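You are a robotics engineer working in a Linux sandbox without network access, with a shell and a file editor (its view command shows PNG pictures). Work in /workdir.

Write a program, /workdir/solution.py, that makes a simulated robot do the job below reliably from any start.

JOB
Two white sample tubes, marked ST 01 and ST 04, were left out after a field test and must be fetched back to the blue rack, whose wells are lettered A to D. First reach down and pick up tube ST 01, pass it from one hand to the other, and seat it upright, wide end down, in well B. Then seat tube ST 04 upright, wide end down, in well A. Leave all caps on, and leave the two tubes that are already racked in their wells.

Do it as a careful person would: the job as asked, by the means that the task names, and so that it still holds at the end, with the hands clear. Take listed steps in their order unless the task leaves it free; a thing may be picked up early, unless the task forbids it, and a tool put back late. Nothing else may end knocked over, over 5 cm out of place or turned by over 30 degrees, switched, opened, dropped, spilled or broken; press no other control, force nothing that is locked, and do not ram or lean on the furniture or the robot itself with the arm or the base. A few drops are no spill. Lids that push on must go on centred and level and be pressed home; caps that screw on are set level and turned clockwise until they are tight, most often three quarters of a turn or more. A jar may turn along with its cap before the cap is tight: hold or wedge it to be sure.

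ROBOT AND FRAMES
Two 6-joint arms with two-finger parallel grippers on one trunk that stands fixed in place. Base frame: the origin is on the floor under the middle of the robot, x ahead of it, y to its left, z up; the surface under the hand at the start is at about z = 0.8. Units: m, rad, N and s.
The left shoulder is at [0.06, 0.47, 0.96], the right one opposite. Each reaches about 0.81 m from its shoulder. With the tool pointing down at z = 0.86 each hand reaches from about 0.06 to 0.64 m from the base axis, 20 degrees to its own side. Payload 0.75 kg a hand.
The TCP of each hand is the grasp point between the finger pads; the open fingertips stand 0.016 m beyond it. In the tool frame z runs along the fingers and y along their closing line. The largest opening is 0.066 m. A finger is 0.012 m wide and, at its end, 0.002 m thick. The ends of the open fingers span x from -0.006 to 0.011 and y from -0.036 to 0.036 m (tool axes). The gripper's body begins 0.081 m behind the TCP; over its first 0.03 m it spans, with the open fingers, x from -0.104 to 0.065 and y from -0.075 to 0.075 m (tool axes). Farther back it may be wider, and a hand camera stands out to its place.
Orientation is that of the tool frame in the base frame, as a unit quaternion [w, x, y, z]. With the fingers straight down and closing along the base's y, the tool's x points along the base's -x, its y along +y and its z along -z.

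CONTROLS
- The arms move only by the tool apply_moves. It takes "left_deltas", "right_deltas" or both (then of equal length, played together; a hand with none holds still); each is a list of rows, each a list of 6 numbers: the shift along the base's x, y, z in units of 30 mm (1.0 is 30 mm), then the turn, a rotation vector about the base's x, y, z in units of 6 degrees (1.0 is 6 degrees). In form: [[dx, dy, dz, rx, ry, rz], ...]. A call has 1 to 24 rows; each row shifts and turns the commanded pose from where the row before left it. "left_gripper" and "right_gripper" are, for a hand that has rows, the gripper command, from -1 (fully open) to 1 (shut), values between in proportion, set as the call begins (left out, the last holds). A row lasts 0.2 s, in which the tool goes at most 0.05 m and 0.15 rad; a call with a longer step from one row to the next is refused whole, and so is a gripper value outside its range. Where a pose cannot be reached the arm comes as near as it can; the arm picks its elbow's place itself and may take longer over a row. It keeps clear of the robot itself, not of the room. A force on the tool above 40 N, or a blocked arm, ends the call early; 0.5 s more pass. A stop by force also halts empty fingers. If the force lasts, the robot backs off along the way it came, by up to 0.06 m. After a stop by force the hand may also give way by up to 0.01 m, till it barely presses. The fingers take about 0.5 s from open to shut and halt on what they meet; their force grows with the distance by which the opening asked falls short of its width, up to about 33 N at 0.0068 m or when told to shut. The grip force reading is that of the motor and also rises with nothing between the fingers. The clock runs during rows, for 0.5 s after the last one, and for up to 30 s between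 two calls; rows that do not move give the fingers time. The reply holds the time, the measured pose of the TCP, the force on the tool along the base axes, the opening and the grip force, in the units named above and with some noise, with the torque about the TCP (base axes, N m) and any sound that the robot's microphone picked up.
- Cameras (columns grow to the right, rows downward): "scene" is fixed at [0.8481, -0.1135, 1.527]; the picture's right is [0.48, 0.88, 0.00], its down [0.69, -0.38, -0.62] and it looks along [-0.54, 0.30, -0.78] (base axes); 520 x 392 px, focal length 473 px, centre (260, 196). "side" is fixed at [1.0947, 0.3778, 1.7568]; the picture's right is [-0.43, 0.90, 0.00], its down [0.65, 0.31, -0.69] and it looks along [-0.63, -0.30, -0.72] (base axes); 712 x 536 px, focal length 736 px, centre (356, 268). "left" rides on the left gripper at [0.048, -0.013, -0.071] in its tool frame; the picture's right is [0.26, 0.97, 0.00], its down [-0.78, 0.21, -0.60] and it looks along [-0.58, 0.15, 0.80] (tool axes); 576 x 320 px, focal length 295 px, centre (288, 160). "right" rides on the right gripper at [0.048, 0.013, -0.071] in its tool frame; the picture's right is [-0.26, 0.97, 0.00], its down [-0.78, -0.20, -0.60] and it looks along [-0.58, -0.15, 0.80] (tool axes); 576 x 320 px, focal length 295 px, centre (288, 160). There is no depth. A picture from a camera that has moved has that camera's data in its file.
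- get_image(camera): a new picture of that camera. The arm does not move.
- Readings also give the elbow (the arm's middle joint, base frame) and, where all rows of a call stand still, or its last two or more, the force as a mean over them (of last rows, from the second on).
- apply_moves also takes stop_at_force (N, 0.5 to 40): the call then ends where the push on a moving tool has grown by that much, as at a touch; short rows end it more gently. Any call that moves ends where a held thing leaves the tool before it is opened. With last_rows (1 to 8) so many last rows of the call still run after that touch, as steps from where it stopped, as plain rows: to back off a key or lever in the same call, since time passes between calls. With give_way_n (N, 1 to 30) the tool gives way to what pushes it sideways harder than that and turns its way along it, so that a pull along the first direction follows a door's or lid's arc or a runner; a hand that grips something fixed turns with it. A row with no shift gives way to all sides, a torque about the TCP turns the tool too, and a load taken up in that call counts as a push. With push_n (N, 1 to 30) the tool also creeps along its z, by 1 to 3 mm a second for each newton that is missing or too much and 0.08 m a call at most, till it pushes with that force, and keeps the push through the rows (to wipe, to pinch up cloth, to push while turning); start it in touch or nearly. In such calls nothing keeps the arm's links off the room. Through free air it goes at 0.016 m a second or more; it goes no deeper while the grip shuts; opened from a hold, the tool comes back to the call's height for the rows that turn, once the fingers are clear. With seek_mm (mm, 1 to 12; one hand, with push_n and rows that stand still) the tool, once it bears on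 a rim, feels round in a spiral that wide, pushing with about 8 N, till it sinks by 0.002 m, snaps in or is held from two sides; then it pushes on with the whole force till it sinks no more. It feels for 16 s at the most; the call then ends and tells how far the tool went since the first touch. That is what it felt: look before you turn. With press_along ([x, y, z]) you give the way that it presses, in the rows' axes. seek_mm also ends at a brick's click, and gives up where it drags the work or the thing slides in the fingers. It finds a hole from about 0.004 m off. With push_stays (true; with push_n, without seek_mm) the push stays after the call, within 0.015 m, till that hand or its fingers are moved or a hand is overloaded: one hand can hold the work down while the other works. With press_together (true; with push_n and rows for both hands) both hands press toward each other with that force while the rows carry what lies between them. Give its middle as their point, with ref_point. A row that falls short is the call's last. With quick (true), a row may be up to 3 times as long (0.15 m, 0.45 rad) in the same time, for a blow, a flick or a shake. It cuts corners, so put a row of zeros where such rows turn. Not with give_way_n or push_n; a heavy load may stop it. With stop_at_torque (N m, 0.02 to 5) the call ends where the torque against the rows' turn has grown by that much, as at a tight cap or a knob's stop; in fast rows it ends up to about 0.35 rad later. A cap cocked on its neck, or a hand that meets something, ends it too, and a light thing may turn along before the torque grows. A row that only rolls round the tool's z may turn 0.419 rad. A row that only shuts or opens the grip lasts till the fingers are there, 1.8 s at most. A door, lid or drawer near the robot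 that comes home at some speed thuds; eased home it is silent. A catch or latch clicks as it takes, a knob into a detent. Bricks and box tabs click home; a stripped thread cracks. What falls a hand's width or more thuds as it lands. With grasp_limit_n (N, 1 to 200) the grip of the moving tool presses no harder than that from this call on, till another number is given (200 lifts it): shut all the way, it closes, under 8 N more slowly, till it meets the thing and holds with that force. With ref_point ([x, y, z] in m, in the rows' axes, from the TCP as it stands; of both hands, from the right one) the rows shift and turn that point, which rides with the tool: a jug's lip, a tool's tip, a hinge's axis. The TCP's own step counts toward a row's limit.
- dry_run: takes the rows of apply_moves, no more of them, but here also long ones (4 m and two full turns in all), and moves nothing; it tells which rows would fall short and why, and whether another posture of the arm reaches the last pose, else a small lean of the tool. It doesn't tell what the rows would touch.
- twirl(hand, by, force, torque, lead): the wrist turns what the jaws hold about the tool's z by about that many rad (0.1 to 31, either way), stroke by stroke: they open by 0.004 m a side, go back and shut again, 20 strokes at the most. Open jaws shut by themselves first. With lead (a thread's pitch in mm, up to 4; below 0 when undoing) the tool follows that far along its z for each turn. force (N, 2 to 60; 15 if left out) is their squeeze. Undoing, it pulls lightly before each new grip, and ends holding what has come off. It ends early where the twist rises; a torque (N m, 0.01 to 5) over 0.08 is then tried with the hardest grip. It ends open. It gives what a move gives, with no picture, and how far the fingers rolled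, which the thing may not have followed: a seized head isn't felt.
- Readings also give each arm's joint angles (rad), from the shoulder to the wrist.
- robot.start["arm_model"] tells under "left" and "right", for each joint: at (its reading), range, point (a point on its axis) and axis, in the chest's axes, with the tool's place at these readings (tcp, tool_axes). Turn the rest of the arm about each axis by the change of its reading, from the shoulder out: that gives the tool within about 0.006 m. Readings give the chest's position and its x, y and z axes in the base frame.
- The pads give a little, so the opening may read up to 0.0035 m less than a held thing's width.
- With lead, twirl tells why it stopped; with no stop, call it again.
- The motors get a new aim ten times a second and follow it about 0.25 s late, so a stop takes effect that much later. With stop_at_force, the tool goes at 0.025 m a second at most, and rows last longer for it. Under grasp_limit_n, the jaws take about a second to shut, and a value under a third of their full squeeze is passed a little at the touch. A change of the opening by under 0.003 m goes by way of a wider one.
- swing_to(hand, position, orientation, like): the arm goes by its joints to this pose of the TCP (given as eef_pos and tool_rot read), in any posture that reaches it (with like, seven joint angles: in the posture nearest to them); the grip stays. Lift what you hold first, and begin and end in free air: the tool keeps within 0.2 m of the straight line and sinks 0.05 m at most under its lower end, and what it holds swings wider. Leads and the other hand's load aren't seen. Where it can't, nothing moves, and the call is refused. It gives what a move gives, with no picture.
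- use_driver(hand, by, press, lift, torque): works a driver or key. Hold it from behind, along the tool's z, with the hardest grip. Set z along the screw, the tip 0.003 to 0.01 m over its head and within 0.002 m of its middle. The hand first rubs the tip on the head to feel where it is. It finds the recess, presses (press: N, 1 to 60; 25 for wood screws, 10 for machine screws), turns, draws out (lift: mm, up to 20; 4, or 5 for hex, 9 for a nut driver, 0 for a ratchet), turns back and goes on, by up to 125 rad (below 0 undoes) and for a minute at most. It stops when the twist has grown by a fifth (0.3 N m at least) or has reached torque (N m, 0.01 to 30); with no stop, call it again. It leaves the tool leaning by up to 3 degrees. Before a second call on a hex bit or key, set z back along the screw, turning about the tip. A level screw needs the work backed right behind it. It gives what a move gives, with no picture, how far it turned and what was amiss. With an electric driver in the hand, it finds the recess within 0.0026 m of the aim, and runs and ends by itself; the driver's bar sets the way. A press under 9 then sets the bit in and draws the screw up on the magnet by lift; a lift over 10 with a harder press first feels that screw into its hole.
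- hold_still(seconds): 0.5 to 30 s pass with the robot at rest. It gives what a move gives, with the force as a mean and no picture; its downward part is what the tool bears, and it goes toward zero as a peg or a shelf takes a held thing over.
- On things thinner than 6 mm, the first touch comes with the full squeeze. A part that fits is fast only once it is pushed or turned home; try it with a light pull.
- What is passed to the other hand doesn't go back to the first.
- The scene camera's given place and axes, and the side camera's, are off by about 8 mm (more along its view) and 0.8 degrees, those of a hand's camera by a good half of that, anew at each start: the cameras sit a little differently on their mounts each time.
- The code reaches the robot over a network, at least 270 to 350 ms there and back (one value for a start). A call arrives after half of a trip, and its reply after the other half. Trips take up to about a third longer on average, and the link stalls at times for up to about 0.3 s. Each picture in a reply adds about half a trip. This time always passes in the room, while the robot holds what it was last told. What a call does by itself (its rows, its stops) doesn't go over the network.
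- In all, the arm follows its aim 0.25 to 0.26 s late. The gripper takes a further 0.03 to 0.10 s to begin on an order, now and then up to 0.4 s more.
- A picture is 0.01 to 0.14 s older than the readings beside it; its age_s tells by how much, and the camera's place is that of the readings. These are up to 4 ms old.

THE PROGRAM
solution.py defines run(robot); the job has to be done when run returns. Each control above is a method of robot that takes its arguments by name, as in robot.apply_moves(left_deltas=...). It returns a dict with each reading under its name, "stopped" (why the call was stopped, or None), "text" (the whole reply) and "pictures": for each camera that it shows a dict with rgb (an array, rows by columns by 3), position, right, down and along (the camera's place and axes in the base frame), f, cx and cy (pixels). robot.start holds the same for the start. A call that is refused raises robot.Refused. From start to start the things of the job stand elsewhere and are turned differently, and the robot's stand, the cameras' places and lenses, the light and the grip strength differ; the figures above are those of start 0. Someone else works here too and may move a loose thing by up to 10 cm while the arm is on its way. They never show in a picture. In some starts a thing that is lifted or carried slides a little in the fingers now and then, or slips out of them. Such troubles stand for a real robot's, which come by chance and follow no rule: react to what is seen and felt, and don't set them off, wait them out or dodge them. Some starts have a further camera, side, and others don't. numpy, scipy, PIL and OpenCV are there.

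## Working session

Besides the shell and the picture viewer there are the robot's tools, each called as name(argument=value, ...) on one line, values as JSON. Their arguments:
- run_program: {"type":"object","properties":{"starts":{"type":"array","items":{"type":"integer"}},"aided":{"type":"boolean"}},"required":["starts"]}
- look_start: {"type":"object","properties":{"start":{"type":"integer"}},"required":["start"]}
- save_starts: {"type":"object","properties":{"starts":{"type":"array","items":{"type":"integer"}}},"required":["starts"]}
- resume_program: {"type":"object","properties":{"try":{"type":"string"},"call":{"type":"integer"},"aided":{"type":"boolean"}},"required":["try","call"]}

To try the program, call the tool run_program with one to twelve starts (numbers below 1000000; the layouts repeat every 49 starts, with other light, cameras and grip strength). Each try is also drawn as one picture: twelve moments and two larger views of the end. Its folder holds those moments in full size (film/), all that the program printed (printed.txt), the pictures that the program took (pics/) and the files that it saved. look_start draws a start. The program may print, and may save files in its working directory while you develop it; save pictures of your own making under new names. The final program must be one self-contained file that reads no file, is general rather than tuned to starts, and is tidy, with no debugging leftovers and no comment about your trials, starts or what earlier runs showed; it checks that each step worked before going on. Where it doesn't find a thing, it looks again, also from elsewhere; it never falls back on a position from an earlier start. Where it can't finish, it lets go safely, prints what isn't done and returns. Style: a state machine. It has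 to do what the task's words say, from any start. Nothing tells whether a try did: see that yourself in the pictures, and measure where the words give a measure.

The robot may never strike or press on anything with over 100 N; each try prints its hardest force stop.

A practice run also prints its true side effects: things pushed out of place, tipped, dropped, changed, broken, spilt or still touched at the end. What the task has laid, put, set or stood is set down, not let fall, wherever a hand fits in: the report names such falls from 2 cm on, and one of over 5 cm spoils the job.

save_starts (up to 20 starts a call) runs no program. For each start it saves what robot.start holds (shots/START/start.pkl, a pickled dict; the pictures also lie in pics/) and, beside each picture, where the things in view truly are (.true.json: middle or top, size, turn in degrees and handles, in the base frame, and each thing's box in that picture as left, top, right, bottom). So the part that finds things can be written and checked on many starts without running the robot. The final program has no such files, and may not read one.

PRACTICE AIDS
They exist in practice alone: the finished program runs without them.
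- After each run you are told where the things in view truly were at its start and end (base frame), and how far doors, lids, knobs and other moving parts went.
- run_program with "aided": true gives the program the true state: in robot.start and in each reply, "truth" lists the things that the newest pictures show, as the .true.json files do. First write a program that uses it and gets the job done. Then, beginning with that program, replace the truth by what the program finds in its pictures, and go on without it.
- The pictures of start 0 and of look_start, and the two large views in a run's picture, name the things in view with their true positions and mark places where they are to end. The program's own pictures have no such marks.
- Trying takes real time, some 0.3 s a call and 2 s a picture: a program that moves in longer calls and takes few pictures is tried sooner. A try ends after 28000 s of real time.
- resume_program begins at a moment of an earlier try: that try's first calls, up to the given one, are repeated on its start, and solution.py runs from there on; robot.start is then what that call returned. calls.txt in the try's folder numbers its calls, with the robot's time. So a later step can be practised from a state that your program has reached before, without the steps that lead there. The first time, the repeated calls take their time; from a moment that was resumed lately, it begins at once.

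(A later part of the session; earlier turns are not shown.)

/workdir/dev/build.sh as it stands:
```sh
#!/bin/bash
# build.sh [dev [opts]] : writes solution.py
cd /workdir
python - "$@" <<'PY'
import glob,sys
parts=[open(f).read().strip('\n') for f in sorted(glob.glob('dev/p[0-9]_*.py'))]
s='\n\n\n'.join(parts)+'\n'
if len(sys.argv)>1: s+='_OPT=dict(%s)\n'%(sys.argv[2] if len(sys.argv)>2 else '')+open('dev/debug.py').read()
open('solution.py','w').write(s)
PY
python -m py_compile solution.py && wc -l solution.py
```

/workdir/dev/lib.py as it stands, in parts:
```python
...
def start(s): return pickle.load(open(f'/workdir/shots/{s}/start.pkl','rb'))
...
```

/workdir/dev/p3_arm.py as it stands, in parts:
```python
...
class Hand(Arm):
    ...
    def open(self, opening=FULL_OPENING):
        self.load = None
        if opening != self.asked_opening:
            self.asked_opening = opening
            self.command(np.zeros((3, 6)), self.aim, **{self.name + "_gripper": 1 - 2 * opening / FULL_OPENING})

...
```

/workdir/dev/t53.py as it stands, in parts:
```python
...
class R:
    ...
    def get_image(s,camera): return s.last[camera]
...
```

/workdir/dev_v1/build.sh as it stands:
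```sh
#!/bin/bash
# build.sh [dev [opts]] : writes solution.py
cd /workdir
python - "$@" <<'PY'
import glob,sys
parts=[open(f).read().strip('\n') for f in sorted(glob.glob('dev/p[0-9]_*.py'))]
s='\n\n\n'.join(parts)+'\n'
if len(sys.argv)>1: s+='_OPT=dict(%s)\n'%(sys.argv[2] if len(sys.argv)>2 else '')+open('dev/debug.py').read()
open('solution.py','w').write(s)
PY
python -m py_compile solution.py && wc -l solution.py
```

```bash
cd /workdir/runs; sed -n 175,266p 053_start942761/calls.txt | sed 's/ s get_image/ I/; s/ s apply_moves/ M/; s/ s swing_to/ S/' | tr '\n' ';'; echo; ls 053_start942761/pics | grep png | tail -62 | tr '\n' ' '; python - <<'EOF'
import glob,os
from PIL import Image,ImageDraw
ds=sorted(glob.glob('053_start*'))
W,H=220,165; cols=[2,3,4,11]
M=Image.new('RGB',(W*8,H*6))
for r,d in enumerate(ds):
    fs=sorted(glob.glob(d+'/film/*.png'))
    for c,i in enumerate(cols):
        im=Image.open(fs[i]).convert('RGB').resize((W,H),Image.LANCZOS); ImageDraw.Draw(im).text((3,3),d[9:]+' '+os.path.basename(fs[i])[3:-4],fill=(255,255,0)); M.paste(im,((c+4*(r//6))*W,r%6*H))
M.save('/workdir/dev/final_2.png')
EOF
```

```text
175 244.2 M;176 244.5 I;177 247.0 M;178 250.7 M;179 251.0 I;180 253.3 M;181 253.7 I;182 254.4 I;183 255.1 I;184 255.7 I;185 258.4 M;186 258.8 I;187 259.3 I;188 259.9 I;189 262.4 M;190 263.9 M;191 265.3 M;192 266.7 M;193 268.1 M;194 269.6 M;195 269.9 I;196 270.5 I;197 271.0 I;198 273.7 M;199 275.6 M;200 277.0 M;201 278.4 M;202 279.9 M;203 281.3 M;204 282.8 M;205 285.2 M;206 287.7 M;207 289.1 M;208 289.4 I;209 289.9 I;210 294.0 I;211 294.5 I;212 299.4 M;213 299.7 I;214 303.0 M;215 303.4 I;216 303.9 I;217 304.9 I;218 307.6 M;219 307.9 I;220 310.2 M;221 313.5 M;222 313.8 I;223 315.9 M;224 316.2 I;225 318.3 M;226 318.7 I;227 319.4 I;228 320.1 I;229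 320.9 I;230 323.4 M;231 324.8 M;232 326.3 M;233 326.6 I;234 327.2 I;235 327.7 I;236 330.1 M;237 331.6 M;238 331.9 I;239 332.4 I;240 333.0 I;241 335.7 M;242 337.1 M;243 338.6 M;244 338.9 I;245 339.4 I;246 340.2 I;247 343.4 M;248 343.7 I;249 344.2 I;250 344.8 I;251 346.8 M;252 348.5 M;253 349.9 M;254 351.4 M;255 354.4 M;256 356.1 M;257 358.1 M;258 358.4 I;259 359.0 I;260 359.5 I;261 360.6 I;262 364.9 M;263 368.5 M;264 368.9 I;265 373.8 M;266 374.1 I;
155_scene.png 156_side.png 157_scene.png 159_scene.png 165_scene.png 166_left.png 168_scene.png 171_scene.png 173_scene.png 174_left.png 176_left.png 178_left.png 181_scene.png 182_side.png 185_scene.png 186_side.png 187_scene.png 189_scene.png 192_scene.png 194_right.png 195_right.png 196_scene.png 197_side.png 199_right.png 200_scene.png 201_side.png 208_right.png 209_scene.png 210_side.png 222_scene.png 223_side.png 224_scene.png 225_side.png 227_scene.png 229_scene.png 230_side.png 231_scene.png 233_scene.png 236_scene.png 238_scene.png 240_right.png 241_right.png 242_scene.png 243_side.png 247_right.png 248_scene.png 249_side.png 252_right.png 253_scene.png 254_side.png 258_right.png 259_scene.png 260_side.png 262_right.png 263_scene.png 264_side.png 272_right.png 273_scene.png 274_side.png 275_scene.png 278_scene.png 280_scene.png 
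```

View /workdir/dev/final_2.png

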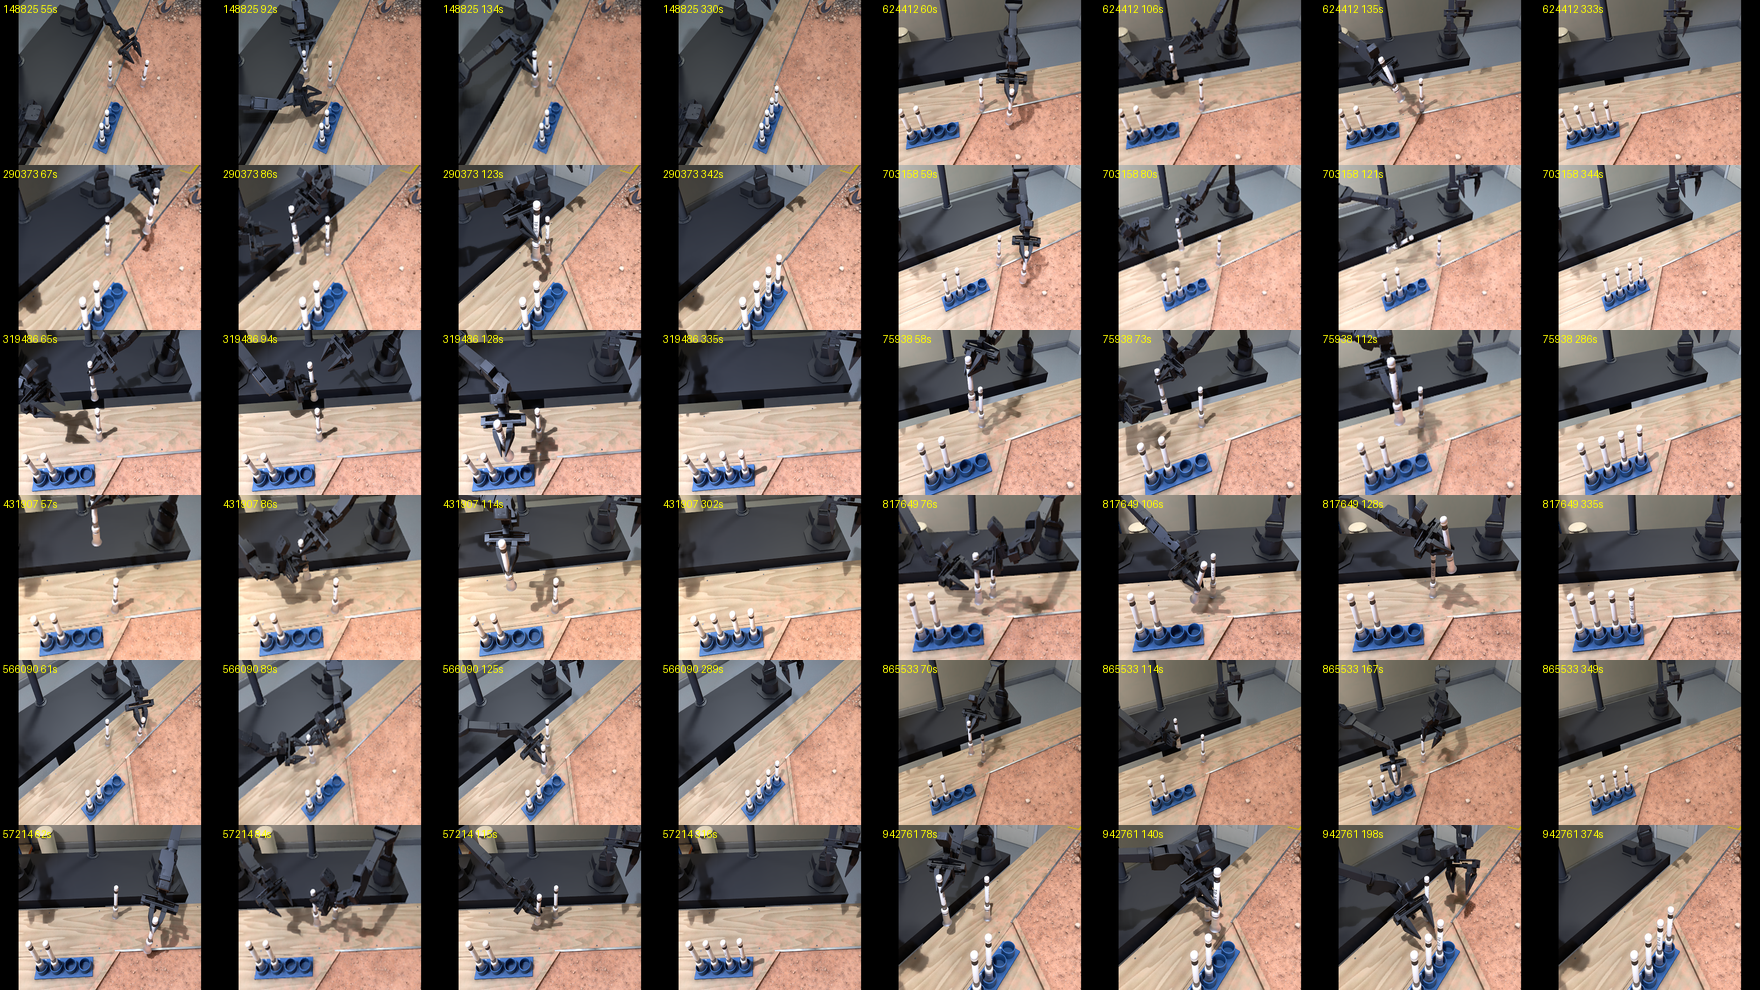

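```bash
cd /workdir; cat > solution.py <<'EOF'
def run(robot):
    print({k: robot.start[k] for k in ("left_eef_pos", "left_ft_force", "left_joint angles", "left_width")})
    for c in ("right", "scene"):
        r = robot.get_image(camera=c)
    print([t for t in r["truth"] if t["name"] in ("sample tube", "rack well A") and abs(t.get("centre", t.get("top"))[1] + 0.016) < 0.02])
EOF
```

```text
(no output)
```

resume_program(try="053_start942761", call=204, aided=true)

```text
start 942761: the program ran to its end; ended at 284 s after 2 calls; force stops 0; side effects: tube is still touched; tube does not stay where it was left; picture: runs/054_start942761/film.png
truly, at the start (base frame, m): sample tube middle [0.577, 0.164, 0.895], turned 166.0 degrees; rack well B top [0.534, -0.082, 0.808], turned -90.0 degrees; sample tube middle [0.355, 0.085, 0.895], turned 123.0 degrees; rack well A top [0.534, -0.016, 0.808], turned -90.0 degrees; tube cap middle [0.355, 0.085, 0.986], turned 123.0 degrees; tube cap middle [0.534, -0.148, 0.995], turned -80.0 degrees; tube cap middle [0.577, 0.164, 0.986], turned 166.0 degrees; tube cap middle [0.534, -0.214, 0.995], turned -105.0 degrees; sample tube middle [0.534, -0.148, 0.903], turned -80.0 degrees; crust crumb middle [0.505, 0.209, 0.804], turned -71.0 degrees; sample tube middle [0.534, -0.214, 0.903], turned -105.0 degrees; crust crumb middle [0.519, 0.237, 0.804], turned -37.0 degrees; crust crumb middle [0.564, 0.212, 0.803], turned 82.0 degrees; blue tube rack middle [0.53, -0.115, 0.819], turned -90.0 degrees; crust crumb middle [0.554, 0.321, 0.804], turned 0.0 degrees; crust crumb middle [0.584, 0.248, 0.804], turned 28.0 degrees
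truly, at the end (base frame, m): sample tube middle [0.534, -0.082, 0.903], turned 6.0 degrees; rack well B top [0.533, -0.082, 0.808], turned -90.0 degrees; sample tube middle [0.535, -0.016, 0.91], turned 99.0 degrees; rack well A top [0.533, -0.016, 0.808], turned -90.0 degrees; tube cap middle [0.535, -0.015, 1.002], turned 99.0 degrees; tube cap middle [0.534, -0.082, 0.995], turned 6.0 degrees; tube cap middle [0.534, -0.148, 0.995], turned -80.0 degrees; sample tube middle [0.534, -0.148, 0.903], turned -80.0 degrees; blue tube rack middle [0.53, -0.115, 0.819], turned -90.0 degrees; tube cap middle [0.534, -0.214, 0.995], turned -105.0 degrees; sample tube middle [0.534, -0.214, 0.903], turned -105.0 degrees; crust crumb middle [0.677, 0.041, 0.803], turned 41.0 degrees; crust crumb middle [0.614, 0.138, 0.803], turned -87.0 degrees; crust crumb middle [0.728, 0.108, 0.803], turned -71.0 degrees; crust crumb middle [0.505, 0.209, 0.804], turned -71.0 degrees; crust crumb middle [0.564, 0.212, 0.803], turned 82.0 degrees
truly, parts that move: tester power switch turns from 0 (shut) to 18 (open) degrees: -0 at the start, -0 to -0 on the way, -0 at the end
{'left_eef_pos': [0.5345, -0.0201, 0.939], 'left_ft_force': [3.7, -2.6, 4.2], 'left_joint angles': [0.628, 0.796, 0.0, 1.098, 1.185, 0.688, -1.485], 'left_width': 0.0155}
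[{'name': 'sample tube', 'centre': [0.536, -0.016, 0.91], 'size': [0.041, 0.041, 0.19], 'yaw': 99.0, 'tilt': 0, 'foot_top_z': [0.815, 1.006]}, {'name': 'rack well A', 'top': [0.533, -0.016, 0.808], 'size': [0.047, 0.047], 'yaw': -90.0}]
```

resume_program(try="053_start942761", call=194, aided=true)

```text
start 942761: the program ran to its end; ended at 271 s after 2 calls; force stops 0; side effects: tube is still touched; picture: runs/055_start942761/film.png
truly, at the start (base frame, m): sample tube middle [0.577, 0.164, 0.895], turned 166.0 degrees; rack well B top [0.534, -0.082, 0.808], turned -90.0 degrees; sample tube middle [0.355, 0.085, 0.895], turned 123.0 degrees; rack well A top [0.534, -0.016, 0.808], turned -90.0 degrees; tube cap middle [0.355, 0.085, 0.986], turned 123.0 degrees; tube cap middle [0.534, -0.148, 0.995], turned -80.0 degrees; tube cap middle [0.577, 0.164, 0.986], turned 166.0 degrees; tube cap middle [0.534, -0.214, 0.995], turned -105.0 degrees; sample tube middle [0.534, -0.148, 0.903], turned -80.0 degrees; crust crumb middle [0.505, 0.209, 0.804], turned -71.0 degrees; sample tube middle [0.534, -0.214, 0.903], turned -105.0 degrees; crust crumb middle [0.519, 0.237, 0.804], turned -37.0 degrees; crust crumb middle [0.564, 0.212, 0.803], turned 82.0 degrees; blue tube rack middle [0.53, -0.115, 0.819], turned -90.0 degrees; crust crumb middle [0.554, 0.321, 0.804], turned 0.0 degrees; crust crumb middle [0.584, 0.248, 0.804], turned 28.0 degrees
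truly, at the end (base frame, m): sample tube middle [0.535, -0.082, 0.903], turned 6.0 degrees; rack well B top [0.534, -0.082, 0.808], turned -90.0 degrees; sample tube middle [0.533, -0.014, 0.941], turned 99.0 degrees; rack well A top [0.534, -0.016, 0.808], turned -90.0 degrees; tube cap middle [0.533, -0.013, 1.033], turned 99.0 degrees; tube cap middle [0.535, -0.082, 0.995], turned 6.0 degrees; tube cap middle [0.534, -0.148, 0.995], turned -80.0 degrees; sample tube middle [0.534, -0.148, 0.903], turned -80.0 degrees; tube cap middle [0.534, -0.214, 0.995], turned -105.0 degrees; blue tube rack middle [0.53, -0.115, 0.819], turned -90.0 degrees; sample tube middle [0.534, -0.214, 0.903], turned -105.0 degrees; crust crumb middle [0.677, 0.041, 0.803], turned 41.0 degrees; crust crumb middle [0.614, 0.138, 0.803], turned -87.0 degrees; crust crumb middle [0.505, 0.209, 0.804], turned -71.0 degrees; crust crumb middle [0.728, 0.108, 0.803], turned -71.0 degrees; crust crumb middle [0.564, 0.212, 0.803], turned 82.0 degrees
truly, parts that move: tester power switch turns from 0 (shut) to 18 (open) degrees: -0 at the start, -0 to -0 on the way, -0 at the end
{'left_eef_pos': [0.5322, -0.018, 0.9683], 'left_ft_force': [0.6, 0.5, -6.4], 'left_joint angles': [0.628, 0.747, 0.0, 1.082, 1.114, 0.714, -1.391], 'left_width': 0.0155}
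[{'name': 'sample tube', 'centre': [0.533, -0.014, 0.941], 'size': [0.041, 0.041, 0.19], 'yaw': 99.0, 'tilt': 0, 'foot_top_z': [0.846, 1.036]}, {'name': 'rack well A', 'top': [0.534, -0.016, 0.808], 'size': [0.047, 0.047], 'yaw': -90.0}]
```

```bash
cd /workdir/dev; ./build.sh; cmp ../solution.py old/solution_clean_050.py && echo restored; cd ../runs; ls 054*/pics | tail -6; python - <<'EOF'
import glob
from PIL import Image
fs=['053_start942761/pics/208_right.png',sorted(glob.glob('054*/pics/*_right.png'))[-1],'053_start942761/pics/209_scene.png',sorted(glob.glob('054*/pics/*_scene.png'))[-1]]
M=Image.new('RGB',(1440,400+540))
for i,f in enumerate(fs):
    im=Image.open(f).convert('RGB'); M.paste(im.resize((720,int(720*im.height/im.width))),(i%2*720,i//2*400))
M.save('/workdir/dev/m0.png')
EOF
```

```text
2093 solution.py
restored
240_right.json
240_right.png
241_scene.json
241_scene.png
```

View /workdir/dev/m0.png

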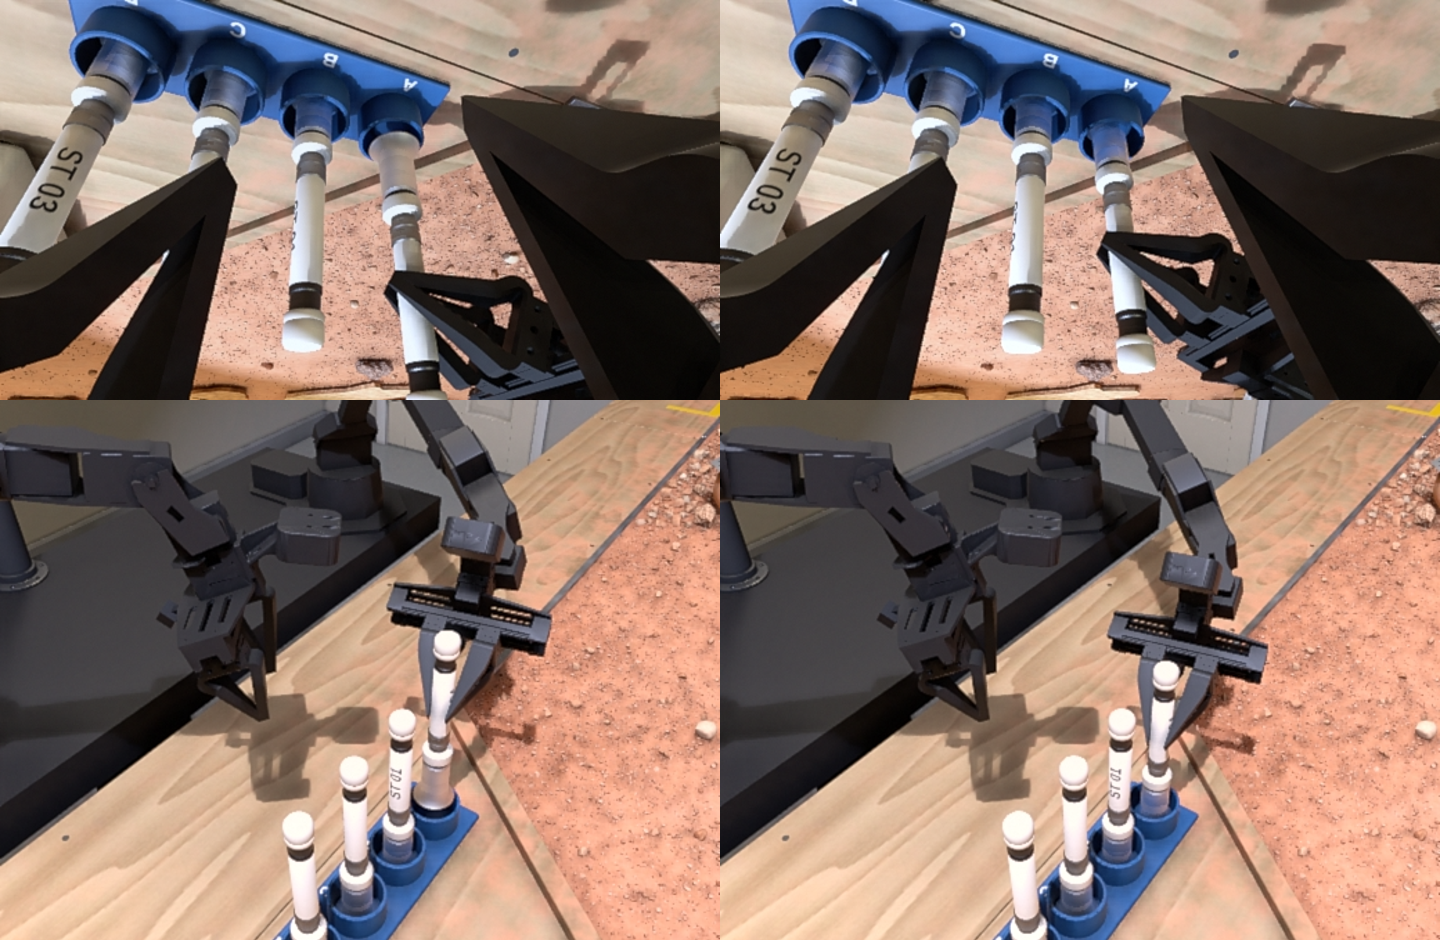

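```bash
cd /workdir; cmp solution.py dev/old/solution_clean_050.py && echo same; wc -l solution.py; python -c "import ast;ast.parse(open('solution.py').read());print('ok')"; grep -nE "open\(|np\.load|pickle|imwrite|\.save\(|truth|_OPT|start [0-9]|trial|debug" solution.py | head -20; sed -n 1,60p solution.py
```

```text
same
2093 solution.py
ok
1103:    def open(self, opening=FULL_OPENING):
1115:        self.open(before)
1902:        hand.open(opening)
1950:        giver.open()
2035:        hand.open(NARROW_OPENING)
2038:        hand.open()
2072:                    hand.open()
"""Fetches the sample tubes ST 01 and ST 04 back to wells B and A of the blue rack.

Things are found by fitting models of them to the pictures, and every camera is tied to the
rack. The hands hold a tube from the side and correct their own errors from what they see.
"""
import contextlib
import copy
import enum
import itertools

import cv2
import numpy as np
from scipy.ndimage import gaussian_filter, gaussian_filter1d, maximum_filter, maximum_filter1d
from scipy.spatial.distance import cdist
from scipy.spatial.transform import Rotation

UP = np.array([0.0, 0.0, 1.0])
TABLE_Z = 0.8
WORK_AREA = np.array([[0.16, -0.55], [0.88, 0.62]])  # the part of the table that the hands can reach
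DEG = np.pi / 180
RANDOM = np.random.default_rng(0)


class Setback(Exception):
    """A step did not work; the job has to take stock before it goes on."""


# --------------------------------------------------------------------- geometry

def length(v):
    return np.linalg.norm(v, axis=-1)


def unit(v):
    return v / np.maximum(length(v)[..., None], 1e-12)


def turn(vector):
    return Rotation.from_rotvec(vector).as_matrix()


def turn_vector(matrix):
    return Rotation.from_matrix(matrix).as_rotvec()


def about(axis, angle):
    """Rotation matrices about the x (0), y (1) or z (2) axis."""
    i, j = (axis + 1) % 3, (axis + 2) % 3
    matrix = np.zeros(np.shape(angle) + (3, 3))
    matrix[..., axis, axis] = 1
    matrix[..., i, i] = matrix[..., j, j] = np.cos(angle)
    matrix[..., j, i], matrix[..., i, j] = np.sin(angle), -np.sin(angle)
    return matrix


SIDES = about(2, np.arange(0, 360, 10) * DEG)[..., 0]  # level directions all round


def transposed(matrix):
    return np.swapaxes(matrix, -1, -2)
```

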